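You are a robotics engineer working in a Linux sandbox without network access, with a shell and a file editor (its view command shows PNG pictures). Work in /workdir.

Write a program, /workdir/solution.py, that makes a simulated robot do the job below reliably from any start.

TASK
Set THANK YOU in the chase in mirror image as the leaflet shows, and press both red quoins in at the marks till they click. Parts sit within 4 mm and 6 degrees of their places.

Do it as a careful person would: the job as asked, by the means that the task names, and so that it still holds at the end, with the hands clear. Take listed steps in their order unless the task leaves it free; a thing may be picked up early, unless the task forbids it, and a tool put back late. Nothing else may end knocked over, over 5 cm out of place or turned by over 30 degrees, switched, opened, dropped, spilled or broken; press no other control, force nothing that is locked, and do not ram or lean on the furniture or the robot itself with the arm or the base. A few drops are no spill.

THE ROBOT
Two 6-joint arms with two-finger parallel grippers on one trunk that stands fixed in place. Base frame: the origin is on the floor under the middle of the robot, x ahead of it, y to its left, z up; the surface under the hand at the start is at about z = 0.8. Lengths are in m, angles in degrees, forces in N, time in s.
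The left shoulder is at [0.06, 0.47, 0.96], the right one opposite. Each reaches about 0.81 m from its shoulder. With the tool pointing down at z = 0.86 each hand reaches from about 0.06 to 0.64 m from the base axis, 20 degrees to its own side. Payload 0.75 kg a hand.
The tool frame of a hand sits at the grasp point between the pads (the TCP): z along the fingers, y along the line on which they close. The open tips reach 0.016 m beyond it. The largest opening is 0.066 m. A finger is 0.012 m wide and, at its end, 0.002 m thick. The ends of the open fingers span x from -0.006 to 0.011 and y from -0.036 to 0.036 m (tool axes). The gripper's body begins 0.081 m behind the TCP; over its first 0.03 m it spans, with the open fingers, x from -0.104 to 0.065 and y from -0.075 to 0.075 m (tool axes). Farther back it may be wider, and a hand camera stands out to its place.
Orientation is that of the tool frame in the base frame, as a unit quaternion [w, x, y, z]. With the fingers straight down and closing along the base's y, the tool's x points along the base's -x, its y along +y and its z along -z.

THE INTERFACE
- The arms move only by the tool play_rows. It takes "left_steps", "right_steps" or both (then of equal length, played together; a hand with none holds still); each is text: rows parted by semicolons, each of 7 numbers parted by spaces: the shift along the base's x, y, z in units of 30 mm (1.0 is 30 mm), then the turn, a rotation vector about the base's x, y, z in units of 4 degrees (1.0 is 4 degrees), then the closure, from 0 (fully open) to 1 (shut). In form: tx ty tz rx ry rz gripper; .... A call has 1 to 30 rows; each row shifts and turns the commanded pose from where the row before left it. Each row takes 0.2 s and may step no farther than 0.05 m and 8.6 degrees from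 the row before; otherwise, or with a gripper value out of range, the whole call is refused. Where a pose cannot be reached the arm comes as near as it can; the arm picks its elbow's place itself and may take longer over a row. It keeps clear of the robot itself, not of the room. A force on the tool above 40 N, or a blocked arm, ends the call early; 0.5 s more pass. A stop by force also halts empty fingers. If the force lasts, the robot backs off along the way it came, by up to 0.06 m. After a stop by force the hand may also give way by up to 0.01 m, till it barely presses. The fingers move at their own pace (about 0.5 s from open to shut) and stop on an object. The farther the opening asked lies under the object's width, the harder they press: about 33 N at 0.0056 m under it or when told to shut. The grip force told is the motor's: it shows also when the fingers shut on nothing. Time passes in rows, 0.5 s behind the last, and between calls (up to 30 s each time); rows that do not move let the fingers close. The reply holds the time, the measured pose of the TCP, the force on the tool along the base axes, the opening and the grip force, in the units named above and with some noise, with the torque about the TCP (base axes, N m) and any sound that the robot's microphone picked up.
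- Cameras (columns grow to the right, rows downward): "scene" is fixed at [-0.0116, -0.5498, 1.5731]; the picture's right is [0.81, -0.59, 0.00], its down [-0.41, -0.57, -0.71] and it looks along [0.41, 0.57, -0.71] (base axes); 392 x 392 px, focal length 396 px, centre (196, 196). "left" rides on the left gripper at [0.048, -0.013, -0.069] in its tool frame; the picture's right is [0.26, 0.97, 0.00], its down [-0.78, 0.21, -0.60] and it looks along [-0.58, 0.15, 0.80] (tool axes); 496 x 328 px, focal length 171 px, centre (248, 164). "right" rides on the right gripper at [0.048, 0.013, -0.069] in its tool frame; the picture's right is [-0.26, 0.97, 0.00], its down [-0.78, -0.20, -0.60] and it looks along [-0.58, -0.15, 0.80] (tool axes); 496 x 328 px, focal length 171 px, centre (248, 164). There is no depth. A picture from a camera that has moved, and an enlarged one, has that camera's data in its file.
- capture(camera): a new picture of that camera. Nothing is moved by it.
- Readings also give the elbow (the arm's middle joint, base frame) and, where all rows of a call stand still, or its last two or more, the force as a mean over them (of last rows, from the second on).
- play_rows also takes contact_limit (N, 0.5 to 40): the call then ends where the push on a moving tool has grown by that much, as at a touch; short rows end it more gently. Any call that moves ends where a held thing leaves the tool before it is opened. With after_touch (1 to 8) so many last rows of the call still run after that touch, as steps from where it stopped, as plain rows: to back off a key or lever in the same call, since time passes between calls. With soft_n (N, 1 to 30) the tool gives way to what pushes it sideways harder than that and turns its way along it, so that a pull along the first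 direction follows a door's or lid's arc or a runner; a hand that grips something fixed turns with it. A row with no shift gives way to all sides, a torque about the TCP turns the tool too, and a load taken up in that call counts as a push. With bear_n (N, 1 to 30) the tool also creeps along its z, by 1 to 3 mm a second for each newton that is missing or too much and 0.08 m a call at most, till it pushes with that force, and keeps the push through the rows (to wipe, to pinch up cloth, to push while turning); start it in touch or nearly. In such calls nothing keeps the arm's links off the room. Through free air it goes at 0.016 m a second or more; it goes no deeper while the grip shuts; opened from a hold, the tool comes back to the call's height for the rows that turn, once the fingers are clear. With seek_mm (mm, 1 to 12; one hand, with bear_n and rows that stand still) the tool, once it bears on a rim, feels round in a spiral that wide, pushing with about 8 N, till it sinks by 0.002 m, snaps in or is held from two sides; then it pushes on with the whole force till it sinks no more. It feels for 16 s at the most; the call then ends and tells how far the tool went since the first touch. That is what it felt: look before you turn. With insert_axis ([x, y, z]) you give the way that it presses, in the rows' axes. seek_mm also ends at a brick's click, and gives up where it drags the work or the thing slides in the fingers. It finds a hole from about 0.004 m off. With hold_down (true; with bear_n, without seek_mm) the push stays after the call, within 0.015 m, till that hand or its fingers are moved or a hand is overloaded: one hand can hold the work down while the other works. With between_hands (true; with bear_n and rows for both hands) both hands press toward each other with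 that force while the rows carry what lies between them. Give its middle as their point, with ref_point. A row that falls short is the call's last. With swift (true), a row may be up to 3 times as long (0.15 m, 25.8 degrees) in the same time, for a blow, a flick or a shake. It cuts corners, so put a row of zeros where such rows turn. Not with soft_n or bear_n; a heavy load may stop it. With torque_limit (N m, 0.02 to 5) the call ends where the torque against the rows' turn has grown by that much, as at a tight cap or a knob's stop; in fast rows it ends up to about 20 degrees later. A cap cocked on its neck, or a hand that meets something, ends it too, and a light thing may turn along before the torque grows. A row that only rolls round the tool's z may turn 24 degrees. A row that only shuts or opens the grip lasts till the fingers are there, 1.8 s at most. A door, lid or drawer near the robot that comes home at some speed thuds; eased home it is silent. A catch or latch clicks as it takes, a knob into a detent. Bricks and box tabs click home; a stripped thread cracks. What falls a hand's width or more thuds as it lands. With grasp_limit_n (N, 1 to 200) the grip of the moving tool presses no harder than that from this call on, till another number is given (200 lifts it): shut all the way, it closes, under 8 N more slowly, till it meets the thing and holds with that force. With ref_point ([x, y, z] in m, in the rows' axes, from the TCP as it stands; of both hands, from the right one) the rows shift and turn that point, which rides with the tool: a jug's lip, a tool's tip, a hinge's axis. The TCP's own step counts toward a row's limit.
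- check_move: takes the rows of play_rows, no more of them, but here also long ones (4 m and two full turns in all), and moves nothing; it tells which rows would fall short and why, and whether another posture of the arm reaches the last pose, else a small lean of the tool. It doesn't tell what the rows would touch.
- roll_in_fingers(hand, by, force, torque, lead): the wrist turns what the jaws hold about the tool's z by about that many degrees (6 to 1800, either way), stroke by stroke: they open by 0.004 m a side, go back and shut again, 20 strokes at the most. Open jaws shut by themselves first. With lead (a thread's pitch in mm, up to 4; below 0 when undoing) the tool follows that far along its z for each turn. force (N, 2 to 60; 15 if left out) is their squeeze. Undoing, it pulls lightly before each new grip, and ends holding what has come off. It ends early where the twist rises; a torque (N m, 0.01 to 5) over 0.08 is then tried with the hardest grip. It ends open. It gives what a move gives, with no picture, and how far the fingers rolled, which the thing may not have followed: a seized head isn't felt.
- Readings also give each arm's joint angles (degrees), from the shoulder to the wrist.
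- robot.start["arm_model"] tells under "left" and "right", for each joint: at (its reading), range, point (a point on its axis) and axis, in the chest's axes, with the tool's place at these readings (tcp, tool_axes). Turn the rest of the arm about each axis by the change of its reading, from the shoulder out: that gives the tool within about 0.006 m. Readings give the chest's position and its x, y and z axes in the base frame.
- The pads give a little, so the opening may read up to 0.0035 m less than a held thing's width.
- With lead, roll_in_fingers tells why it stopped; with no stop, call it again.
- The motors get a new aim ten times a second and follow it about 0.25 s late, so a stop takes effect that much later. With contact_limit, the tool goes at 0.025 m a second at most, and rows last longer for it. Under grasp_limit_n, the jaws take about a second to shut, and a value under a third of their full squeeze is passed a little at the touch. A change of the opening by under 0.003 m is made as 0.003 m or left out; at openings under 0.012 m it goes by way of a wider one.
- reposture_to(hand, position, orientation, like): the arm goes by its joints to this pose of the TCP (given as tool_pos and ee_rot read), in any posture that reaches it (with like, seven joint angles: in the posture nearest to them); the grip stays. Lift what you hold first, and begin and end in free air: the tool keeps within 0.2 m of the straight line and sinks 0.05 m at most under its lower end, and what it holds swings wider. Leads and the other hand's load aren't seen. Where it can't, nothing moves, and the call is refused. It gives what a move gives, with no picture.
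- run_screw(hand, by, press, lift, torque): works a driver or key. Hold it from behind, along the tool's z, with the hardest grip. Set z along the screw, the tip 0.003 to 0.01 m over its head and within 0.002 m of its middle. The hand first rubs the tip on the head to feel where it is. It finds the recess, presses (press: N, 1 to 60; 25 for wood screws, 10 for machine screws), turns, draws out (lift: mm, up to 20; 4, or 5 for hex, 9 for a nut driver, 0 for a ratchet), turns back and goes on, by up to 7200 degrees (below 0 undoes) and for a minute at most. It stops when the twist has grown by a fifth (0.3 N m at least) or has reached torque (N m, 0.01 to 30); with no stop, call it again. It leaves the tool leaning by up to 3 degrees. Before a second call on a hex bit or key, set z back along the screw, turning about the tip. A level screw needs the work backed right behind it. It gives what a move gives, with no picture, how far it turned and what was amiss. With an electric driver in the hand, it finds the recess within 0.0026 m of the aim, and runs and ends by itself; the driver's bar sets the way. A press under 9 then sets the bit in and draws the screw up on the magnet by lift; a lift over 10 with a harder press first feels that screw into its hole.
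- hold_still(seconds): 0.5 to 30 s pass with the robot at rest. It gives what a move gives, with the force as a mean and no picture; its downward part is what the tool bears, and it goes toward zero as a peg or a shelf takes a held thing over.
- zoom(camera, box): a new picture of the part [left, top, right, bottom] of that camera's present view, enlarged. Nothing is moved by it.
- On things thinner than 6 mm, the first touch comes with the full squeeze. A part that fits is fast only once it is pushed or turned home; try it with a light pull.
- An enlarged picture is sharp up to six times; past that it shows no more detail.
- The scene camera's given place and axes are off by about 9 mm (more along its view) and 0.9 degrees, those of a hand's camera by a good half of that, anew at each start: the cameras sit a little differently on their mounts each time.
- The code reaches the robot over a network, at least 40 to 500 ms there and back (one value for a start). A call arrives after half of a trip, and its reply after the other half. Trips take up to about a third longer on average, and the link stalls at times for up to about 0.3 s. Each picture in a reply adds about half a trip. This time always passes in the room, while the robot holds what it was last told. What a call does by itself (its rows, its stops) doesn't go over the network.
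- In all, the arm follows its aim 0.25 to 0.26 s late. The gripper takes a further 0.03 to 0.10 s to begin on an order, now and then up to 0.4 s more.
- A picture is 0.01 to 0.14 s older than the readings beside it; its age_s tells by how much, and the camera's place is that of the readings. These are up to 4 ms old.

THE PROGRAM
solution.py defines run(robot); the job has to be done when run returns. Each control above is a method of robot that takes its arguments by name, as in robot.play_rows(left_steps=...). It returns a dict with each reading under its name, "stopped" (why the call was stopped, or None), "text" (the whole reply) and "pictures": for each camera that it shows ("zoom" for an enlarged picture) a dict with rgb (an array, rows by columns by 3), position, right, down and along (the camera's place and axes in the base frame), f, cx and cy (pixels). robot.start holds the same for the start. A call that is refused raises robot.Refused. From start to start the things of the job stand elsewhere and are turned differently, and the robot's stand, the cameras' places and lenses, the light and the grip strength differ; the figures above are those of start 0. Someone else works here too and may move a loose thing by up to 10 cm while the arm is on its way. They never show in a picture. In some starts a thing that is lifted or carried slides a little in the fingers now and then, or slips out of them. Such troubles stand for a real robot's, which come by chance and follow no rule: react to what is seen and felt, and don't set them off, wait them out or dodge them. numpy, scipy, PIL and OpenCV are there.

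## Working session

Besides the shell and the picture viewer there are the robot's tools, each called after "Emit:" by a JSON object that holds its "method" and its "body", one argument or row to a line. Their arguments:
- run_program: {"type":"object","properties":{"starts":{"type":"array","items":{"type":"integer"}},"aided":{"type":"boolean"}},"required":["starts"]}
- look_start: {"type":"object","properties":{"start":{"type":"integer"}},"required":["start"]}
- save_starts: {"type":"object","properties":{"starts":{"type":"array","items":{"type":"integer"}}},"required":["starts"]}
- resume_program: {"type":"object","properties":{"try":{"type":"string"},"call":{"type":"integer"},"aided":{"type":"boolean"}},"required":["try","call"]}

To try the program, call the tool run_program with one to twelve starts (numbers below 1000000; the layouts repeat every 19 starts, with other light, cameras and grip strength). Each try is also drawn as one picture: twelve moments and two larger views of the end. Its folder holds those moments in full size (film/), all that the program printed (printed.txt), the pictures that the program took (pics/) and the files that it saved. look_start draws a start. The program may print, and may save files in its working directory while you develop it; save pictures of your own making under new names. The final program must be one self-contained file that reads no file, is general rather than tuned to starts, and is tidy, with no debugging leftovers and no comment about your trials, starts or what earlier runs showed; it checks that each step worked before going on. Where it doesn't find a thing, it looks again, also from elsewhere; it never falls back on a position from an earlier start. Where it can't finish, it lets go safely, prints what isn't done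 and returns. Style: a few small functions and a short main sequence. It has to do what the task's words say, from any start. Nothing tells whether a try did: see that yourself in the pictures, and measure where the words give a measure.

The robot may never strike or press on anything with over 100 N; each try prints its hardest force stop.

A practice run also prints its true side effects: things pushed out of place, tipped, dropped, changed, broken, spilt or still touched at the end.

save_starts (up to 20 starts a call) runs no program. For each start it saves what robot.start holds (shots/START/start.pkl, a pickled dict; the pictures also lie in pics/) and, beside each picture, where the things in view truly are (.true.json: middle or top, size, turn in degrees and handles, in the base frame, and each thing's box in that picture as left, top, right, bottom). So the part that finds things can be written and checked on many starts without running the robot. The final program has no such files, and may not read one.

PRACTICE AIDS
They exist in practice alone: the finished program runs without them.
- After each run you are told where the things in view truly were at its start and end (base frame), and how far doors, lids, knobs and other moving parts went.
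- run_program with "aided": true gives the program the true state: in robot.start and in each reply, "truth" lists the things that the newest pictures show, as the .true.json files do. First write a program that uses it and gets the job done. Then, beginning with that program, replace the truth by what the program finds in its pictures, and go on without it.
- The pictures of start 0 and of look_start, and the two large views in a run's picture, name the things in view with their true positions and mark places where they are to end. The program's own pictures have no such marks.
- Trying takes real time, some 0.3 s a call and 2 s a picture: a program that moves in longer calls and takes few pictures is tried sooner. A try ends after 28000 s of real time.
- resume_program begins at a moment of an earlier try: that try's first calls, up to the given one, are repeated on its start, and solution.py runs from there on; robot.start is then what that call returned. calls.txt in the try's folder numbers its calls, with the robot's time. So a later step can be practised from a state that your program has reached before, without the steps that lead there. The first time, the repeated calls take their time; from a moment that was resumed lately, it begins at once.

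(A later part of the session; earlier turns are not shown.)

```bash
cd /workdir && cat src/geo.py src/arm.py src/room.py
```

```text
import collections
import copy
import functools
import itertools

import cv2
import numpy as np
from numpy.linalg import inv, norm
from scipy.optimize import linear_sum_assignment
from scipy.spatial.transform import Rotation
from scipy.special import expit

MM, DEG = 1e-3, np.pi / 180
TABLE, MAT = 0.8, 0.808
RNG = np.random.default_rng(0)


# ---------------------------------------------------------------- poses

def frame(R=np.eye(3), p=(0, 0, 0)):
    """Pose(s) from rotation matrices and positions."""
    R, p = np.asarray(R), np.asarray(p)
    M = np.zeros(np.broadcast_shapes(R.shape[:-2], p.shape[:-1]) + (4, 4))
    M[..., :3, :3], M[..., :3, 3], M[..., 3, 3] = R, p, 1
    return M


def shift(x=0, y=0, z=0):
    return frame(p=(x, y, z))


def turn(axis, angle):
    """Pose(s) turned about "x", "y" or "z"."""
    i, j = {"x": (1, 2), "y": (2, 0), "z": (0, 1)}[axis]
    M = np.tile(np.eye(4), np.shape(angle) + (1, 1))
    M[..., i, i] = M[..., j, j] = np.cos(angle)
    M[..., j, i], M[..., i, j] = np.sin(angle), -np.sin(angle)
    return M


def twist(x):
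    """Pose(s) from a shift and a rotation vector."""
    return frame(Rotation.from_rotvec(x[..., 3:]).as_matrix(), x[..., :3])


def untwist(M):
    return np.concatenate([M[..., :3, 3], Rotation.from_matrix(M[..., :3, :3]).as_rotvec()], -1)


def apply(M, points):
    return points @ np.swapaxes(M[..., :3, :3], -1, -2) + M[..., None, :3, 3]


def corners(lo, hi):
    return np.array(list(itertools.product(*zip(lo, hi))))
from find import *  #DEVIMPORT


# ---------------------------------------------------------------- the arms

SHOULDERS = {"left": np.array([0.06, 0.47, 0.96]), "right": np.array([0.06, -0.47, 0.96])}
UPPER, BEND, FOREARM, HAND = np.hypot(0.06, 0.3), np.arctan2(0.06, 0.3), 0.3, 0.2
SLACK = np.array([0.12, 0.9, 0.35, 0.13, 0.15, 0.18]) * DEG  # how far friction holds each joint behind its aim
OPEN, TIP = 66 * MM, np.array([3.5, 0, 16]) * MM
FINGER = [(16, -1.4, 8.4, 2), (1, -6.7, 11.4, 8.8), (-14, -12, 14.4, 15.5), (-39, -19, 19, 26), (-55, -22, 27, 30)]  # z, x, x, y
WIDE, NEAR = [0, 0, 496, 328], [93, 0, 403, 205]  # boxes of a hand camera's picture


def forward(q, shoulder):
    q = np.moveaxis(q, -1, 0)
    return (shift(*shoulder) @ turn("z", q[0]) @ turn("y", q[1]) @ shift(0.06, 0, 0.3) @ turn("y", q[2]) @ shift(z=FOREARM)
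            @ turn("z", q[3]) @ turn("y", q[4]) @ turn("z", q[5]) @ shift(z=HAND))


def backward(M, shoulder):
    """Joint angles for tool poses; a pose out of reach gives a straight elbow."""
    x, y, z = np.moveaxis(M[..., :3, 3] - HAND * M[..., :3, 2] - shoulder, -1, 0)
    waist = np.arctan2(y, x)
    elbow = np.arccos(np.clip((x * x + y * y + z * z - UPPER ** 2 - FOREARM ** 2) / (2 * UPPER * FOREARM), -1, 1))
    pitch = np.arctan2(np.hypot(x, y), z) - np.arctan2(FOREARM * np.sin(elbow), UPPER + FOREARM * np.cos(elbow))
    W = turn("y", -pitch - elbow) @ turn("z", -waist) @ M
    return np.stack([waist, pitch - BEND, elbow + BEND, np.arctan2(W[..., 1, 2], W[..., 0, 2]),
                     np.arccos(np.clip(W[..., 2, 2], -1, 1)), np.arctan2(W[..., 2, 1], -W[..., 2, 0])], -1)


def sag(q):
    """How far gravity holds each joint off its aim."""
    forearm = turn("y", q[1] + q[2]) @ turn("z", q[3])
    hand = (forearm @ turn("y", q[4]))[:3, 2]
    return DEG * np.array([0, -1.2 * np.sin(q[1]) - 0.43 * forearm[0, 2], -0.44 * forearm[0, 2] - 0.58 * hand[0],
                           0.4 * np.cross(forearm[:3, 2], hand)[2], 0.22 * np.cross(forearm[:3, 1], hand)[2], 0])


def camera_of(picture):
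    axes = np.array([picture["right"], picture["down"], picture["along"]]).T
    return frame(Rotation.from_matrix(axes).as_matrix(), picture["position"])


class Arm:
    """One arm with its hand and camera. Poses given to it and by it are true ones, as far as it is calibrated."""

    def __init__(self, robot, name):
        self.robot, self.name, self.shoulder = robot, name, SHOULDERS[name]
        self.errors = np.zeros(12)  # of the joints' readings and of the camera's mount
        self.moves, self.balance, self.opening, self.held = 0, np.zeros(3), OPEN, None
        self.aim = self.read(robot.start)
        self.given_mount = inv(self.aim) @ camera_of(robot.start["pictures"][name])

    def read(self, reply):
        w, x, y, z = reply[self.name + "_ee_rot"]
        tool = frame(Rotation.from_quat([x, y, z, w]).as_matrix(), reply[self.name + "_tool_pos"])
        self.q, self.width = backward(tool, self.shoulder), reply[self.name + "_width"]
        return tool

    @property
    def pose(self):
        return forward(self.q + self.errors[:6], self.shoulder)

    @property
    def mount(self):
        return self.given_mount @ twist(self.errors[6:])

    def joints(self, poses):
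        return backward(poses, self.shoulder) - self.errors[:6]

    def strain(self, poses):
        """0 for an easy pose, 1 at the limit of what the arm can reach."""
        q = np.moveaxis(self.joints(poses), -1, 0) / DEG
        limits = [(abs(q[0]) - 70) / 30, (q[1] - 50) / 17, (-q[1] - 15) / 20, (65 - q[2]) / 26, (q[2] - 125) / 20,
                  (abs(q[3]) - 60) / 50, (q[4] - 105) / 16, (35 - q[4]) / 20, (abs(q[5]) - 150) / 17]
        return np.max(limits, 0).clip(0)

    def raised(self, pose, height):
        """The pose lifted to that height, and drawn toward the shoulder as far as reach demands."""
        inward = (self.shoulder - pose[:3, 3]) * (1, 1, 0)
        options = frame(p=np.linspace(0, 0.2, 41)[:, None] * inward + (0, 0, max(height - pose[2, 3], 0))) @ pose
        return options[np.argmin(self.strain(options).clip(1) + np.linspace(0, 0.1, 41))]

    def play(self, aims):
        """Sends the joints through the aims; tells whether all of it ran."""
        rows, ok = [], True
        for pose in forward(np.array(aims), self.shoulder):
            move, spin = pose[:3, 3] - self.aim[:3, 3], untwist(pose @ inv(self.aim))[3:] / DEG
            count = int(max(norm(move) / 0.049, norm(spin) / 8.5)) + 1
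            row = [*move / count / 0.03, *spin / count / 4, np.clip(1 - self.opening / OPEN, 0, 1)]
            rows, self.aim = rows + [" ".join(f"{x:.6f}" for x in row)] * count, pose
        while rows and ok:
            self.reply = self.robot.play_rows(**{self.name + "_steps": ";".join(rows[:30])})
            rows, tool = rows[30:], self.read(self.reply)
            ok = not self.reply["stopped"] and "out of reach" not in self.reply["text"]
        if not ok:
            note("stopped", self.name, self.reply["text"])  #DEV
            self.aim, self.moves = tool, 0
        return ok

    def move(self, *poses, pace=0.04, touch=False):
        """Goes through the poses at pace (m a row), leading each joint by its sag and friction."""
        aims, q = [], self.q
        for pose in poses:
            step = self.joints(pose) - q
            length = max(norm(pose[:3, 3] - forward(q + self.errors[:6], self.shoulder)[:3, 3]),
                         0.3 * norm(untwist(inv(forward(q + self.errors[:6], self.shoulder)) @ pose)[3:]), 0.2 * abs(step).max())
            count, lead = int(length / pace) + 2, SLACK * np.sign(step) * (abs(step) > 0.03 * DEG)
            shares = np.minimum(np.arange(1, count + 1) / (count - 0.7), 1)
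            aims += [q + 0.7 * lead] * (pace < 0.02) + [q + lead + share * step for share in shares]
            q = q + step
        ok = self.play([aim + sag(aim) for aim in aims + [aims[-1], q]])
        record("move", arm=self.name, goal=q, q=self.q, aim=q + sag(q), touch=touch, step=step, rows=len(aims))  #DEV
        if ok and not touch:  # the rows are relative: learn where the command truly stands
            self.moves += 1
            self.aim = forward(q + sag(q) + (self.q - q) * max(1 / self.moves, 0.3) * (lead != 0), self.shoulder)
        return ok

    def grip(self, opening):
        self.opening = opening
        self.play([backward(self.aim, self.shoulder)])

    def picture(self, box=NEAR):
        if box is WIDE:
            reply = self.robot.capture(camera=self.name)
            record("truth", truth=reply.get("truth"))  #DEV
            return reply["pictures"][self.name]
        return self.robot.zoom(camera=self.name, box=box)["pictures"]["zoom"]

    def angles(self, picture):
        return backward(camera_of(picture) @ inv(self.given_mount), self.shoulder)

    def view(self, picture, margin=2 * MM):
        """The picture with its true camera, and with the fingers masked."""
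        view = View(picture, forward(self.angles(picture) + self.errors[:6], self.shoulder) @ self.mount, None, self.balance)
        for side, pair in itertools.product((-1, 1), zip(FINGER, FINGER[1:] + [(-75, -22, 27, 30)])):
            points = np.concatenate([corners((a, 0.1 * (16 - z), z), (b, y, z)) for z, a, b, y in pair]) * MM + (0, self.width / 2, 0)
            points = (points * (1, side, 1))[:, None] + corners([-margin] * 3, [margin] * 3)
            outline = np.clip(view.pixels(apply(inv(self.mount), points.reshape(-1, 3))), -9999, 9999)
            cv2.fillConvexPoly(view.free, cv2.convexHull(np.int32(outline)), 0)
        return view

    def look(self, box=NEAR):
        picture = self.picture(box)
        record("look", arm=self.name, picture=picture, errors=self.errors, mount=self.given_mount, width=self.width, balance=self.balance)  #DEV
        return self.view(picture, 1.2 * MM)
from arm import *  #DEVIMPORT


# ---------------------------------------------------------------- keeping clear

class Trouble(Exception):
    """A step did not work out, but may be tried again."""


class Failure(Exception):
    """The job can't be finished."""


def grid(lo, hi, step):
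    """Points on the surface of a box."""
    points = np.array(list(itertools.product(*[np.linspace(a, b, int((b - a) / step) + 2) for a, b in zip(lo, hi)])))
    return points[((points == lo) | (points == hi)).any(1)]


HAND_BOXES = np.array([[(-100, -23, -122), (-25, 23, -88)], [(22, -23, -82), (62, 23, -60)],
                       [(-16, -74, -84), (22, 74, -62)], [(-30, -28, -215), (28, 28, -84)]]) * MM
HAND_POINTS = np.concatenate([grid(lo - 3 * MM, hi + 3 * MM, 0.035) for lo, hi in HAND_BOXES])
FINGER_POINTS = np.array([(x, y, z) for z in (16, 12, 7, 1, -6, -14, -24, -39, -55)
                          for a, b, thick in [[np.interp(-z, -np.array(FINGER)[:, 0], column) for column in np.array(FINGER).T[1:]]]
                          for x in np.linspace(a, b, 3) for y in (0.1 * (16 - z), thick)]) * MM
MARGINS = collections.defaultdict(lambda: 5, table=2.5, mat=2.5, chase=3, clutter=10, leaflet=10, hand=8)  # mm
SHAPES["hand"] = Shape(99)
SHAPES["hand"].boxes = [*HAND_BOXES, *np.array([[(-7, -20, 0), (12, 20, 16)], [(-13, -27, -14), (15, 27, 0)], [(-22, -42, -62), (27, 42, -14)]]) * MM]


def finger_points(opening):
    finger = FINGER_POINTS + np.multiply.outer(opening, [(0, 0.5, 0)])
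    return np.concatenate([finger, finger * (1, -1, 1)], -2)


def hand_points(opening):
    return np.concatenate([finger_points(opening), np.broadcast_to(HAND_POINTS, np.shape(opening) + HAND_POINTS.shape)], -2)


def gaps(poses, points, things):
    """How far the points, carried at each pose, stay from each thing and from the table (at most 30 mm)."""
    world = apply(poses, points)
    result, columns = np.full((len(things) + 1, len(poses)), 0.03), world.reshape(-1, 3).T.copy()
    result[-1] = np.minimum(world[..., 2].min(1) - TABLE, 0.03)
    for row, thing in zip(result, things):
        outline = apply(thing.pose, thing.shape.hull)
        near = np.flatnonzero(columns[2] < outline[:, 2].max() + 0.03)
        for column, ends in zip(columns[:2], outline.T):
            near = near[abs(column[near] - (ends.max() + ends.min()) / 2) < np.ptp(ends) / 2 + 0.03]
        np.minimum.at(row, near // world.shape[1], distances(apply(inv(thing.pose), columns[:, near].T), thing.shape.boxes))
    return result


def clearance(poses, points, things):
    return gaps(poses, points, things).min(0)


def risk(poses, points, things):
    """The price of coming nearer to things than their margins."""
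    margins = np.array([[MARGINS[thing.kind]] for thing in things] + [[MARGINS["table"]]]) * MM
    return 3 * ((1 - gaps(poses, points, things) / margins).clip(0) ** 2).sum(0)


def sight(cameras, points, distance):
    """How well each hand camera sees each point, from each of six sides."""
    x, y, z = np.moveaxis(apply(inv(cameras), points), -1, 0)
    inside = ramp(abs(x), 0.9 * z, 0.75 * z) * ramp(y, -0.95 * z, -0.8 * z) * ramp(y, 0.05 * z, -0.08 * z) * (z > 0)
    rays = cameras[:, None, :3, 3] - points
    spans = norm(rays, axis=-1)
    sides = turn("z", np.arange(6) * np.pi / 3)[:, :3, :3] @ (0.8, 0, 0.6)
    return (inside * np.minimum(distance / spans, 1) ** 3)[..., None] * (rays / spans[..., None] @ sides.T).clip(0) ** 3


def spread(lo, hi, height, step=0.04):
    """A level grid of points between two corners."""
    return np.array(list(itertools.product(*[np.linspace(a, b, int((b - a) / step) + 2) for a, b in zip(lo, hi)], [height])))


def lifted(poses, height):
    return shift(z=height) @ poses


class Room:
    """The two arms and what is known of the things round them."""

    def __init__(self, robot):
        self.arms = [Arm(robot, name) for name in SHOULDERS]
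        self.chase = self.leaflet = self.clutter = None
        self.mats, self.loose, self.placed, self.lost, self.busy = [], [], [], [], set(self.arms)

    def things(self, *but):
        but += tuple(arm.held.part for arm in self.arms if arm.held)
        return [t for t in [self.chase, self.leaflet, self.clutter] + self.mats + self.loose + self.placed if t and t not in but]

    def other(self, arm):
        return self.arms[arm is self.arms[0]]

    def move_chase(self, pose):
        for part in self.placed:
            part.pose = pose @ inv(self.chase.pose) @ part.pose
        self.chase.pose = pose

    def lose(self, part):
        self.loose, self.placed = ([thing for thing in things if thing is not part] for things in (self.loose, self.placed))
        self.lost.append(part)

    def moving_points(self, arm):
        points = hand_points(arm.opening if not arm.held else arm.width)
        return points if not arm.held else np.r_[points, apply(inv(arm.held.grip), arm.held.part.shape.edges[::4, 0])]

    def rest_pose(self, arm):
        return shift(0.27, 0.9 * arm.shoulder[1], 1.02) @ turn("y", np.pi)

    def travel(self, arm, goal, alone=True):
        """Goes to the goal by the lowest clear way; if it is to be alone, the other arm makes room first."""
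        other = self.other(arm)
        if alone and other in self.busy:
            self.travel(other, self.rest_pose(other), alone=False)
            self.busy.remove(other)
        self.busy.add(arm)
        ways = [[goal]] + [[arm.raised(arm.pose, z), arm.raised(goal, z), goal] for z in (0.89, 0.93, 1.0)]
        ways.append([arm.raised(arm.pose, 0.96), self.rest_pose(arm), arm.raised(goal, 0.96), goal])
        things, shortfalls = self.things() + [Thing("hand", other.pose)], []
        for way in ways:
            q = np.array([arm.q] + [arm.joints(pose) for pose in way]) + arm.errors[:6]
            path = forward(np.concatenate([np.linspace(a, b, 24) for a, b in zip(q, q[1:])]), arm.shoulder)
            gap = clearance(path, self.moving_points(arm), things)
            shortfalls.append(max(min(gap[0], gap[-1], 0.025) - gap.min() - 2 * MM, 0))
        note("travel", arm.name, np.array(shortfalls) / MM)  #DEV
        if not arm.move(*ways[np.argmin(shortfalls)]):
            raise Trouble(f"the {arm.name} arm was stopped on its way")

    def face(self, arm, points, views=(), distance=0.2, roll=None):
        """Brings the camera to where it sees the most of the points that the views don't show well yet."""
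        count = 6000
        aims = points[RNG.integers(len(points), size=(count, 2))].mean(1)
        cameras = (frame(p=aims) @ turn("z", RNG.uniform(0, 2 * np.pi, count)) @ turn("y", np.pi - RNG.uniform(0, 0.7, count))
                   @ frame(p=RNG.uniform(1, 1.5, (count, 1)) * (0, 0, -distance)) @ turn("z", RNG.uniform(0, 2 * np.pi, count)) @ turn("x", -0.35))
        poses = cameras @ inv(arm.mount)
        easy = arm.strain(poses) < 0.9
        cameras, poses = cameras[easy], poses[easy]
        before = 0.15 + sum((sight(view.camera[None], points, distance) for view in views), np.zeros((1, 1, 1)))
        gain = (np.log1p(sight(cameras, points, distance) / before) / before.mean(2, keepdims=True)).mean((1, 2))
        q = arm.joints(poses)
        gain *= np.exp(-0.05 * norm(q - arm.q, axis=1) - 0.1 * arm.strain(poses) - (0 if roll is None else (q[:, 5] - roll) ** 2))
        best = poses[np.argsort(-gain)[:300]]
        best = best[clearance(best, self.moving_points(arm), self.things()) > 0.028] if len(best) else best
        if not len(best):
            raise Trouble("there is no pose to look from")
        self.travel(arm, best[0])
```

```bash
cd /workdir && cat src/grasp.py
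```

```text
from survey import *  #DEVIMPORT


# ---------------------------------------------------------------- planning how to hold a part

PAD = shift(3.5 * MM, 0, 14 * MM)  # the spot of the pads that is brought to a part's middle
LIMIT = 12  # the highest price of a plan
PLAY, GIVE = 5 * MM, 1.5 * MM  # how far the fingers open to let go; how far the pads give
Grips = collections.namedtuple("Grips", "poses widths prices")  # tool poses in a part's axes
Plan = collections.namedtuple("Plan", "price grip step", defaults=(np.inf, 0, None))


@functools.cache
def all_grips(kind):
    shape, rows = SHAPES[kind], []
    stick = shape.size[0] > 0.1
    offsets = np.linspace(-1, 1, 7) * (shape.size[0] / 2 - 16 * MM) if stick else [0]
    for (lo, hi), R in itertools.product(shape.boxes, (QUARTERS[:, None] @ turn("y", np.arange(12) * 7.5 * DEG)).reshape(-1, 4, 4)):
        width = abs(R[:3, 1]) @ (hi - lo)
        if width < 55 * MM and (abs(R[0, 2]) < 0.8 if stick else abs(R[2, 1]) < 0.5):
            rows += [(shift(*(lo + hi) / 2 + (x, 0, 0)) @ R @ shift(z=-shallow * 4.5 * MM) @ inv(PAD), width, 0.6 * shallow + 300 * x * x)
                     for x in offsets for shallow in (0, 1)]
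    poses, widths, prices = map(np.array, zip(*rows))
    snug = clearance(shift(z=1) @ poses, hand_points(widths + 6 * MM), [Thing(kind, shift(z=1))]) > 2 * MM
    return Grips(poses[snug], widths[snug], prices[snug])


def affordable(grips):
    return Grips(*(column[grips.prices < LIMIT] for column in grips))


def effort(arm, *stages):
    """The price of tool poses that lean, have the camera low or lie near the limits of the arm."""
    price = np.full(stages[0].shape[:-2], np.inf)
    ok = stages[0][..., 2, 2] < -0.5
    strain = np.max([arm.strain(poses[ok]) for poses in stages], 0)
    price[ok] = np.where(strain < 1, strain ** 2, np.inf) + 2 * (1 + stages[0][ok][:, 2, 2]) + 3 * stages[0][ok][:, 2, 0].clip(None, 0) ** 2
    return price


def vetted(prices, risks, slack=0):
    """Adds the risks to all prices that might come within slack of the lowest; the others become infinite."""
    order, result = np.argsort(prices, None)[:(prices < LIMIT).sum()][:6000], np.full(prices.shape, np.inf)
    for batch in np.array_split(order, len(order) // 200 + 1):
        if len(batch) and prices.flat[batch[0]] < result.min() + slack:
            index = np.unravel_index(batch, prices.shape)
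            result[index] = prices[index] + risks(*index)
    return result


def least(prices):
    return np.unravel_index(prices.argmin(), prices.shape)


def picks(room, arm, part, grips=None, slack=3):
    """The grips that can take the part, priced, and for each one what take needs."""
    grips = grips or all_grips(part.kind)
    rolls, extras = np.array([0, 10, -10, 20, -20]) * DEG, np.array([22, 15, 9]) * MM
    poses = part.pose @ grips.poses[:, None] @ PAD @ turn("x", rolls) @ inv(PAD)
    prices = grips.prices[:, None] + effort(arm, poses, lifted(poses, 0.02)) + 5 * abs(rolls)
    openings = np.minimum(grips.widths[:, None] + extras, OPEN)
    prices = vetted(prices[..., None] + (0, 0.2, 0.6), lambda g, r, o: risk(poses[g, r], hand_points(openings[g, o]), room.things(part) + [part]), slack)
    best = [(g, *least(prices[g])) for g in np.flatnonzero(prices.min((1, 2)) < LIMIT)]
    return affordable(grips._replace(prices=prices.min((1, 2)))), [(grips.poses[g], grips.widths[g], poses[g, r], openings[g, o]) for g, r, o in best]


def stations(room, arm, part, base):
    """Free places on the mats for the part at the base pose: the 50 with the most room that suit the arm best."""
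    count, shape = 8000, part.shape
    mats = np.array([mat.pose for mat in room.mats])[RNG.integers(len(room.mats), size=count)]
    places = twist(RNG.uniform(-1, 1, (count, 6)) * (0.1, 0.16, 0, 0, 0, np.pi))
    places = lifted(mats @ places, MAT - TABLE)[(abs(apply(places @ base, shape.hull)[..., :2]) < (0.093, 0.15)).all((1, 2))]
    inward = arm.shoulder - places[:, :3, 3]
    suited = (((places @ base)[:, :3, 2] * inward).sum(1) > 0.6 * norm(inward, axis=1)) | (base[2, 2] > 0.5)  # a lying part shows its top to the arm
    space = gaps(places @ base, shape.edges[::3, 0], [thing for thing in room.things(part) if thing.kind != "mat"])[:-1].min(0)
    order = np.argsort(abs(norm(inward, axis=1) - 0.45) * RNG.random(len(places)) - 10 * space)
    return places[order[(suited & (space > 0.012))[order]][:50]]


def rest_plans(room, arm, part, grips, side):
    """Ways to set the part down on a mat so that it comes to rest turned by side, with that pose; the cheapest first."""
    shape = part.shape
    base, size = seated(shape, side @ shift(*-shape.middle), 0), abs(side[:3, :3]) @ shape.size
    places, shares = stations(room, arm, part, base), np.array([0, 0.25, 0.45, 0.6, 0.72, -0.25, -0.45, -0.6, -0.72])
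    tips = np.minimum(np.arctan2(size[1::-1], size[2]), 60 * DEG) * (size[1::-1] < 0.04)
    leans = seated(shape, np.r_[turn("x", shares * tips[0]), turn("y", shares * tips[1])] @ base, 0)
    keep = np.argsort(grips.prices)[:150]
    poses = (places[:, None] @ leans)[:, :, None] @ grips.poses[keep]
    prices = effort(arm, poses, lifted(poses, 0.03)) + grips.prices[keep] + 2.5 * np.tile(shares, 2)[:, None] ** 2
    prices = vetted(prices, lambda s, k, g: risk(poses[s, k, g], hand_points(grips.widths[keep[g]] + 3 * PLAY), room.things(part)), 1)
    for s in sorted(np.flatnonzero((prices < LIMIT).any((1, 2))), key=lambda s: prices[s].min()):
        k, g = least(prices[s])
        yield Plan(prices[s, k, g], keep[g], functools.partial(set_down, room, arm, places[s] @ leans[k], places[s] @ base)), places[s] @ base


def pass_plan(room, arm, part, grips, takes):
    """The best way to pass the part to the other hand, which is to hold it by one of the takes."""
    taker = room.other(arm)
    apart = inv(grips.poses)[:, None] @ takes.poses
    hand = [Thing("hand", shift(z=1))]
    prices = grips.prices[:, None] + takes.prices + np.where(norm((inv(PAD) @ apart @ PAD)[..., :3, 3], axis=-1) > 0.04, 0, np.inf)
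    prices = vetted(prices, lambda g, t: risk(shift(z=1) @ apart[g, t], hand_points(takes.widths[t] + 0.03), hand)
                    + risk(shift(z=1) @ inv(apart[g, t]), hand_points(grips.widths[g] + 0.03), hand), 1)
    air = frame(Rotation.random(3000, RNG).as_matrix(), RNG.uniform((0.26, -0.08, 0.94), (0.42, 0.08, 1.0), (3000, 3)))
    best = Plan()
    for g, t in zip(*np.unravel_index(np.argsort(prices, None)[:min(40, (prices < LIMIT).sum())], prices.shape)):
        mine, theirs = air @ grips.poses[g], air @ takes.poses[t]
        strain = np.max([arm.strain(mine), arm.strain(mine @ shift(z=-0.06)), taker.strain(theirs), taker.strain(theirs @ shift(z=-0.08))], 0)
        crossing = (mine[:, 1, 2] - theirs[:, 1, 2]) * np.sign(arm.shoulder[1])
        total = prices[g, t] + np.where((strain < 1) & (crossing < -0.5), strain ** 2, np.inf) + np.maximum(mine, theirs)[:, 2, 2] + 0.7
        total = vetted(total, lambda i: sum(risk(lifted(poses[i], -0.02), hand_points(OPEN), room.things(part)) for poses in (mine, theirs)))
        if total.min() < best.price:
            best = Plan(total.min(), g, functools.partial(hand_over, room, arm, air[total.argmin()], takes.poses[t], takes.widths[t]))
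    return best


# ---------------------------------------------------------------- handling a part

Hold = collections.namedtuple("Hold", "part grip width first slop")  # first: the grip as it was taken; slop: how unsure that is


def go(arm, *poses, **how):
    if not arm.move(*poses, **how):
        raise Trouble(f"the {arm.name} arm was stopped")


def misread(room, view, part):
    """Tells whether a block is another of the loose ones, or lies the other way round, and puts that right."""
    guesses = [(other, part.pose @ turn("z", angle)) for other in [part] + room.loose if other.kind in GLYPHS for angle in (0, np.pi)]
    merits = [merit([view], other.shape, refine([view], other.shape, pose, MM * other.shape.lever)[0][None], 0.7 * MM)[0] for other, pose in guesses]
    note("glyph", part.kind, merits[0], [(o.kind, round(m - merits[0])) for (o, _), m in zip(guesses, merits) if m > merits[0] - 5 and o.kind != part.kind], merits[1] - merits[0])  #DEV
    if max(merits) < merits[0] + 20:
        return False
    other, part.pose = guesses[np.argmax(merits)]
    part.kind, other.kind = other.kind, part.kind
    return True


def spot(room, arm, part, mishaps=()):
    """Takes a close look at a loose part; tells whether it was about where it was thought to be."""
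    up = abs(part.pose[2, :3]) > 0.7
    level = abs(part.pose[2, :3]).max() > 0.9999
    sigma = np.r_[np.where(up, 1.5, 2.5) * MM, np.minimum(np.where(level & ~up, 0.7, 3) * DEG, 3 * MM * part.shape.lever[3:])]
    view = arm.look(WIDE)
    pose, seen, jumped = track([view], part, room.things(part, room.clutter), sigma, mishaps)
    if seen < (0.42 if jumped else 0.28):
        room.lose(part)
        raise Trouble(f"the {part.kind} part is not where it was")
    part.pose = pose
    return not (part.kind in GLYPHS and misread(room, view, part) or jumped)


def holding(arm):
    return abs(arm.width + GIVE - arm.held.width) < 2 * MM


def feel(room, arm, view, others=()):
    """Measures how the part sits in the fingers."""
    part, _, _, first, slop = arm.held
    if not holding(arm):
        raise Trouble(f"the {part.kind} part is not in the fingers")
    part.pose, across = arm.pose @ inv(first), abs(first[:3, 1]) > 0.7
    sigma = slop * np.r_[np.where(across, 0.3, 1) * MM, np.where(across, 1.25, 0.5) * DEG]
    swings = first @ PAD @ turn("y", np.array([-30, -15, 15, 30]) * DEG) @ inv(first @ PAD)
    part.pose, _, jumped = track([view], part, others, sigma, swings)
    grip = inv(part.pose) @ arm.pose
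    arm.held = arm.held._replace(grip=grip, **dict(first=grip, slop=2) if jumped else {})


def clasp(arm, part, grip, width, slop):
    """Shuts the fingers on the part, which then lies flat between them."""
    opening = arm.opening
    arm.grip(0)
    off = untwist(inv(grip @ PAD) @ inv(part.pose) @ arm.pose @ PAD)
    note("clasp", part.kind, (arm.width + GIVE) / MM, (off / np.repeat([MM, DEG], 3)).round(1))  #DEV
    grip = grip @ PAD @ twist(off * (1, 0, 1, 0.3, 1, 0)) @ inv(PAD)
    arm.held = Hold(part, grip, width, grip, slop)
    if not holding(arm):
        let_go(arm, opening - arm.width)
        raise Trouble(f"the fingers missed the {part.kind} part")


def take(room, arm, part, grip, width, pose, opening):
    offset, arm.opening = inv(part.pose) @ pose, opening
    room.travel(arm, pose @ shift(z=-0.045))
    if spot(room, arm, part):
        go(arm, part.pose @ offset @ shift(z=-0.012), part.pose @ offset, pace=0.012)
        clasp(arm, part, grip, width, 1)
        go(arm, lifted(arm.pose, 0.015), arm.raised(arm.pose, arm.pose[2, 3] + 0.05), pace=0.02, touch=True)
        feel(room, arm, arm.look(WIDE))


def let_go(arm, play=PLAY, back=0.045):
    arm.grip(arm.width + GIVE + play)
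    arm.held = None
    go(arm, arm.pose @ shift(z=-0.02), arm.pose @ shift(z=-back), pace=0.015)


def topplings(shape, angles):
    """The moves in which an upright part tips over one of its long lower edges."""
    return [shift(y=way * shape.size[1] / 2) @ turn("x", -way * angle * DEG) @ shift(y=-way * shape.size[1] / 2)
            for way in (-1, 1) for angle in angles]


def set_down(room, arm, pose, rest):
    part = arm.held.part
    room.travel(arm, lifted(pose @ arm.held.grip, 0.03))
    feel(room, arm, arm.look(WIDE))
    go(arm, lifted(pose @ arm.held.grip, 0.006), lifted(pose @ arm.held.grip, -2 * MM), pace=0.01, touch=True)
    let_go(arm, 3 * PLAY)
    part.pose = rest
    spot(room, arm, part, topplings(part.shape, [90]))
    bed(room, part)


def hand_over(room, arm, pose, grip, width):
    taker, part = room.other(arm), arm.held.part
    room.travel(arm, pose @ arm.held.grip)
    feel(room, arm, arm.look(WIDE))
    taker.opening = width + 0.03
    room.travel(taker, part.pose @ grip @ shift(z=-0.07), alone=False)
    go(taker, part.pose @ grip @ shift(z=-0.03))
    part.pose = track([taker.look(WIDE)], part, [Thing("hand", arm.pose)], np.r_[[3 * MM] * 3, [1.2 * DEG] * 3])[0]
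    go(taker, part.pose @ grip @ shift(z=-0.01), part.pose @ grip, pace=0.012)
    clasp(taker, part, grip, width, 1.5)
    let_go(arm, 0.03, 0.06)
```

```bash
cd /workdir && cat src/form.py dev/m3.py
```

```text
from grasp import *  #DEVIMPORT


# ---------------------------------------------------------------- the form

LINES = [["border"], ["spacer"], [*"KNAHT"], ["spacer"], ["heart", *"UOY", "heart"], ["spacer"], ["border"], ["blue"]]
INNER = np.array([80, 77.5]) * MM  # half the chase's inside
# A part goes in short of its slot by one of the gaps (along the slot's y), leaning back by one of the rolls. The end toward
# one of the ways (angles from x) comes down first, by tilt, to the entry height. It is pressed on by play till it touches,
# and the part is levelled. With slide (the roll that suits it best), the part then pushes all before it home.
Slot = collections.namedtuple("Slot", "kind pose ways tilt entry play gaps rolls slide", defaults=([0, 10, -10, 20, -20], None))


def flips(kind):
    """The turns that leave a part looking the same."""
    turns = [np.eye(4)] + [turn("z", np.pi)] * (kind not in GLYPHS or kind in "HNO")
    turns += [turn("x", np.pi) @ flip for flip in turns] * (kind in ("side", "spacer", "blue"))
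    return shift(*SHAPES[kind].middle) @ np.array(turns) @ shift(*-SHAPES[kind].middle)


def staging(room, v, depth, before, behind):
    """How far short of v a line may be set down, so as to leave that much room before it and behind it."""
    rear = min([(inv(room.chase.pose) @ part.pose)[1, 3] - part.shape.size[1] / 2 for part in room.placed[2:]] + [INNER[1]])
    least, most = v + depth / 2 - rear + before * MM, v - depth / 2 + INNER[1] - behind * MM
    return np.arange(least, min(most, least + 0.04), 4 * MM) if least < most else [(least + most) / 2]


def row_slots(room, kinds, v):
    """The slots of a row of blocks, from the end that is farthest from the left shoulder."""
    way = np.sign(room.chase.pose[:3, 0] @ (room.chase.pose[:3, 3] - room.arms[0].shoulder))
    widths = np.array([SHAPES[kind].size[0] for kind in kinds])
    places = np.cumsum(widths) - widths / 2 - widths.sum() / 2 + way * MM
    slots = [Slot(kind, shift(u, v, FLOOR * MM), [(1 - way) * np.pi / 2], 0, 10 * MM, 0, []) for kind, u in zip(kinds, places)][::-int(way)]
    slots[-1] = slots[-1]._replace(tilt=15 * DEG, entry=16 * MM)
    rows = [[slot._replace(gaps=[gap]) for slot in slots] for gap in staging(room, v, 34 * MM, 13, 24)]
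    return min(rows, key=lambda row: sum(min(set_prices(room, room.arms[0], slot, all_grips(slot.kind))[0].min(), LIMIT) + 20 * slot.gaps[0] for slot in row))


def loose_sides(room):
    """The ways in which a stick's first end may point: toward a side stick that isn't yet against its wall, else either."""
    plays = [(inv(part.pose) @ room.chase.pose @ part.home)[1, 3] for part in room.placed[:2]]
    return (0, np.pi) if max(plays) < MM else [np.pi * (1 - np.argmax(plays))]


def form(room):
    """The slots of the form, in the leaflet's order."""
    for side in (-1, 1):
        yield Slot("side", shift(side * 73.5 * MM, 0, FLOOR * MM) @ turn("z", -side * np.pi / 2), (0, np.pi), 6 * DEG, 3 * MM, MM / 2, [7 * MM], [0, 10, 18], 0)
    v = INNER[1]
    for line, kinds in enumerate(LINES):
        depth = SHAPES[kinds[0]].size[1]
        v -= depth
        stick = Slot(kinds[0], shift(0, v + depth / 2, FLOOR * MM), loose_sides(room), 6 * DEG, 11 * MM, MM, [])
        if len(kinds) > 1:
            yield from row_slots(room, kinds, v + depth / 2)
        elif line < 2:
            yield stick._replace(gaps=staging(room, v + depth / 2, depth, *[(6, 94), (11, 72)][line]))
        else:
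            yield stick._replace(gaps=staging(room, v + depth / 2, depth, 6, 7)[:2], rolls=[15], slide=15)
    for side in (-1, 1):
        yield Slot("quoin", shift(side * 34 * MM, (v - INNER[1]) / 2, FLOOR * MM), [np.pi / 2], 0, 12 * MM, 1.75 * MM, [0], [0])


def tuck(slot, way, gap, roll, flip):
    """The part's poses in the chase's axes: on its way in, and in the slide that may follow."""
    shape, facing = SHAPES[slot.kind], turn("z", way)
    half, entry, middle = abs(facing[:3, 0]) @ shape.size / 2, slot.entry / MM, -slot.play / MM
    body = shift(-half) @ inv(facing) @ seated(shape, turn("x", roll * DEG) @ flip, 0)
    start = -7 if slot.kind == "quoin" else -3.5
    steps = [(start, gap, entry + 24, 1), (start, gap, entry, 1), (2.5, gap, entry, 1), (2.5, gap, entry / 2, 0.2), (middle / 2, gap, -3, 0)]
    if slot.slide is not None:
        spare = 1.5 * MM if roll else -MM  # a leaning stick needs room to right itself
        steps += [(middle, gap, 1.5, 0), (middle, -3 * MM, 1.5, 0), (middle, spare, 0.5, 0), (middle, spare, -3, 0)]
    return np.array([slot.pose @ shift(y=-short) @ facing @ shift(half + slot.play + x * MM, 0, z * MM)
                     @ turn("y", share * slot.tilt) @ body for x, short, z, share in steps])


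# ---------------------------------------------------------------- choosing a way to the slot

def set_prices(room, arm, slot, grips, slack=0):
    """The price of each grip with each way of setting the part, and these ways."""
    options = list(itertools.product(slot.ways, slot.gaps, slot.rolls, flips(slot.kind)))
    paths = room.chase.pose @ np.array([tuck(slot, *option) for option in options])
    above, entered, down, end = (lifted(paths[:, i], rise * MM) @ grips.poses[:, None] for i, rise in [(0, 0), (2, 0), (4, 3), (-1, 3)])
    prices = grips.prices[:, None] + effort(arm, end, down, entered, above) + [(0.07 * abs(roll) if slot.slide is None else 0.4 * abs(roll - slot.slide)) + 20 * (gap - min(slot.gaps)) for _, gap, roll, _ in options]
    things = [thing for thing in room.things() if thing not in room.loose or thing.kind != slot.kind]
    fixed = [thing for thing in things if thing not in room.placed[2:]]
    return vetted(prices, lambda g, o: 0.5 * risk(entered[g, o], hand_points(grips.widths[g]), things)
                  + risk(end[g, o], hand_points(grips.widths[g] + PLAY), things if slot.slide is None else fixed), slack), options


def direct_plan(room, arm, slot, grips):
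    if not len(grips.poses):
        return Plan()
    prices, options = set_prices(room, arm, slot, grips)
    g, o = least(prices)
    return Plan(prices[g, o], g, functools.partial(insert, room, arm, slot, options[o]))


def resting_plan(room, arm, part, slot, grips):
    best = Plan()
    for plan, place in itertools.islice(rest_plans(room, arm, part, grips, np.eye(4)), 6):
        if plan.price + 2 < best.price - 1.5:
            pose, part.pose = part.pose, place
            onward = min(direct_plan(room, hand, slot, picks(room, hand, part, slack=1)[0]).price for hand in room.arms)
            best, part.pose = min(best, plan._replace(price=plan.price + min(onward, 8) + 2), key=lambda plan: plan.price), pose
    return best


def turning_plan(room, arm, part, slot, grips):
    """A way to lay the part on its side, from where it can be stood up."""
    sides = [turn("y", np.pi / 2) @ turn("z", angle * DEG) for angle in ((0, 90, 180, 270) if part.kind in GLYPHS else (90, 270))]
    plans = [plan for side in sides for plan, _ in itertools.islice(rest_plans(room, arm, part, grips, side), 1)]
    plan = min(plans + [Plan()], key=lambda plan: plan.price)
    return plan._replace(price=plan.price + 8)


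def passing_plan(room, arm, part, slot, grips):
    takes = all_grips(part.kind)
    takes = affordable(takes._replace(prices=set_prices(room, room.other(arm), slot, takes, 2)[0].min(1)))
    plan = pass_plan(room, arm, part, grips, takes) if len(takes.poses) else Plan()
    return plan._replace(price=plan.price + 2.5)


def best_plan(room, slot, choices):
    """Of (arm, part, grips) choices the one that leads best to the slot, with its plan."""
    plans = [direct_plan(room, arm, slot, grips) for arm, _, grips in choices]
    for i in np.argsort([grips.prices.min() for *_, grips in choices])[:3]:
        arm, part, grips = choices[i]
        for planner, extra in [(resting_plan, 4), (passing_plan, 4 if part.shape.size[0] > 0.1 else np.inf), (turning_plan, 9)]:
            if min(plan.price for plan in plans) > grips.prices.min() + extra:
                plans[i] = min(plans[i], planner(room, arm, part, slot, grips), key=lambda plan: plan.price)
    i = np.argmin([plan.price for plan in plans] + [2 * LIMIT])
    if i == len(plans):
        raise Failure(f"there is no way to bring a {slot.kind} part to its place")
    note("plan", slot.kind, choices[i][0].name, plans[i].step.func.__name__, [plan.price for plan in plans])  #DEV
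    return i, plans[i]


# ---------------------------------------------------------------- setting a part

def watch_chase(room, arm):
    """Takes a look that fixes the chase, and what the hand holds, as seen from here."""
    view, others = arm.look(WIDE), room.things(room.chase, room.clutter)
    if arm.held:
        feel(room, arm, view, others + [room.chase])
        others.append(arm.held.part)
    pose, seen, jumped = track([view], Thing("chase", flat(room.chase.pose)), others, np.r_[3 * MM, 3 * MM, 2 * MM, 0.6 * DEG, 0.6 * DEG, 1.2 * DEG])
    if seen < 0.33 or jumped:
        go(arm, arm.raised(arm.pose, 0.89), pace=0.015)
        follow_chase(room, arm)
        raise Trouble("the chase is not where it was")
    room.move_chase(pose)
    return view


def offset(pose, goal, shape):
    """How far the corners of a part at pose are from those at goal, at the most, along each of the goal's axes."""
    return abs(apply(inv(goal) @ pose, shape.hull) - shape.hull).max(0)


def insert(room, arm, slot, option):
    part, path = arm.held.part, tuck(slot, *option)
    room.travel(arm, room.chase.pose @ path[0] @ arm.held.grip)
    watch_chase(room, arm)
    poses = room.chase.pose @ path @ arm.held.grip
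    go(arm, poses[0] @ shift(z=0.006), *poses[1:5], pace=0.007, touch=True)
    watch_chase(room, arm)
    rises = (apply(inv(room.chase.pose) @ part.pose, part.shape.hull) - apply(path[4], part.shape.hull))[:, 2] - 3 * MM
    note("inserted", part.kind, option[:3], "rise", rises.min() / MM, rises.max() / MM, (untwist(inv(room.chase.pose @ path[4]) @ part.pose) / np.repeat([MM, DEG], 3)).round(1))  #DEV
    if rises.max() > (6.5 if slot.kind in ("side", "quoin") else 8) * MM:
        go(arm, lifted(arm.pose, 0.02), poses[0], pace=0.012)
        raise Trouble(f"the {part.kind} part did not go in")
    if slot.slide is not None:
        go(arm, *room.chase.pose @ path[5:] @ arm.held.grip, pace=0.007, touch=True)
        note("slid", (untwist(inv(room.chase.pose @ path[-1] @ arm.held.grip) @ arm.pose) / np.repeat([MM, DEG], 3)).round(1))  #DEV
        pack(room)
    let_go(arm)
    part.pose = room.chase.pose @ slot.pose @ shift(y=-option[1] if slot.slide is None else -0.1 * MM * option[2])
    part.home = slot.pose
    room.loose.remove(part)
    room.placed.append(part)
    inspect(room, arm, part)
    return part


def pack(room):
    """Notes that all parts in the chase have been pushed home."""
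    for part in room.placed:
        part.pose = room.chase.pose @ part.home


def overview(room, arm, points, count):
    """Looks at points in the chase from several sides, with cameras that agree on where the chase is."""
    views, places = [], []
    for _ in range(count):
        room.face(arm, points, views, 0.13)
        views.append(watch_chase(room, arm))
        places.append(room.chase.pose)
    for view, place in zip(views, places):
        view.camera = room.chase.pose @ inv(place) @ view.camera
    return views


def inspect(room, arm, part):
    """Checks that a part stands in the chase as it was meant to."""
    shape, half = part.shape, part.shape.size[0] / 2
    views = [watch_chase(room, arm)] if part.kind in GLYPHS else overview(room, arm, apply(part.pose, shape.hull), 2)
    lifts = [shift(way * half) @ turn("y", way * np.arctan(rise * MM / half / 2)) @ shift(-way * half) for way in (-1, 1) for rise in (10, 18)]
    sigma = np.r_[1.5 * MM, 2 * MM, 0.5 * MM, 1.2 * DEG, 0.4 * MM * shape.lever[4], 1.2 * MM * shape.lever[5]]
    pose, seen, jumped = track(views, part, room.things(part, room.clutter), sigma, lifts + topplings(shape, (20, 45, 90)))
    note("placed", part.kind, (untwist(inv(part.pose) @ pose) / np.repeat([MM, DEG], 3)).round(1), seen, "MISPLACED" * int(jumped))  #DEV
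    if not jumped:
        part.pose = pose


def advance(room, slot):
    """Does the next step that brings a part to the slot; gives the part once it is set."""
    while room.lost:
        search(room, room.lost[0])
    for arm in room.arms:
        if arm.held:
            part, grip, width = arm.held[:3]
            return best_plan(room, slot, [(arm, part, Grips(grip[None], np.array([width]), np.zeros(1)))])[1].step()
    choices = [(arm, part, *picks(room, arm, part)) for part in room.loose if part.kind == slot.kind for arm in room.arms]
    choices = [choice for choice in choices if choice[3]]
    i, plan = best_plan(room, slot, [choice[:3] for choice in choices])
    take(room, *choices[i][:2], *choices[i][3][plan.grip])


def recover(room):
    """Notes what has been dropped, and lifts the hands out of the work."""
    for arm in room.arms:
        if arm.held:
            arm.grip(0)
        if arm.held and not holding(arm):
            arm.held.part.pose = arm.pose @ inv(arm.held.grip)
            room.lose(arm.held.part)
            arm.held = None
            arm.grip(arm.width + 2 * PLAY)
        if arm.pose[2, 3] < 0.86:
            arm.move(arm.pose @ shift(z=-0.02), arm.raised(arm.pose @ shift(z=-0.02), 0.88), pace=0.015)


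def fill(room, slot):
    """Brings a part to the slot, by way of a mat or of the other hand where it has to be turned."""
    for _ in range(14):
        try:
            if advance(room, slot):
                return
        except Trouble as trouble:
            note("TROUBLE", trouble)  #DEV
            recover(room)
    raise Failure(f"no {slot.kind} part got to its place")
def press_test(room,part):
    arm=room.arms[0];arm.opening=0
    T=[shift(0,0,34.3*MM)@turn('z',y*DEG)@turn('y',np.pi+t*DEG)@shift(*-TIP) for y in range(0,360,30) for t in (0,10,-10,20,-20,30,-30)]
    P=part.pose@np.array(T);P=P[np.argmin(effort(arm,P,lifted(P,.03)))];off=inv(room.chase.pose)@P
    room.travel(arm,lifted(P,.03));watch_chase(room,arm);P=room.chase.pose@off
    arm.move(lifted(P,.008),lifted(P,-.001),pace=.008,touch=True)
    note('press at',P[:3,2],(arm.pose-P)[:3,3]/MM,arm.reply['left_wrist_force'],arm.reply['text'].count('click'))
    for n in (8,16,30):
        r=arm.robot.play_rows(left_steps=';'.join(['0 0 0 0 0 0 1']*15),bear_n=n);arm.aim=arm.read(r)
        note('press',n,(arm.pose-P)[:3,3]/MM,r['stopped'],[l for l in r['text'].split('\n') if not l.startswith(('right','chest','left_e','left_j','left_t','left_g','left_wi'))]);arm.look(WIDE)
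        if 'click' in r['text']: break
    arm.moves=0;arm.move(lifted(arm.pose,.04));arm.look(WIDE)
def run(robot):
    room=Room(robot)
    record('start',start={k:v for k,v in robot.start.items() if k!='pictures'},pics=[robot.start['pictures'][h] for h in SHOULDERS])
    try:
        calibrate(room)
        note('cal',room.chase.pose[:3,3],[a.errors for a in room.arms]);record('cal',chase=room.chase.pose)
        survey(room)
        for slot in form(room):
            note('=====',slot.kind,len(room.placed))
            fill(room,slot)
        for part in room.placed[-2:]: press_test(room,part)
    except Exception as e: note(traceback.format_exc());print('error',e)
    try: overview(room,room.arms[0],apply(room.chase.pose,room.chase.shape.hull),2)
    except Exception: pass
    print(len(room.placed),round(time.time()-_T0))
```

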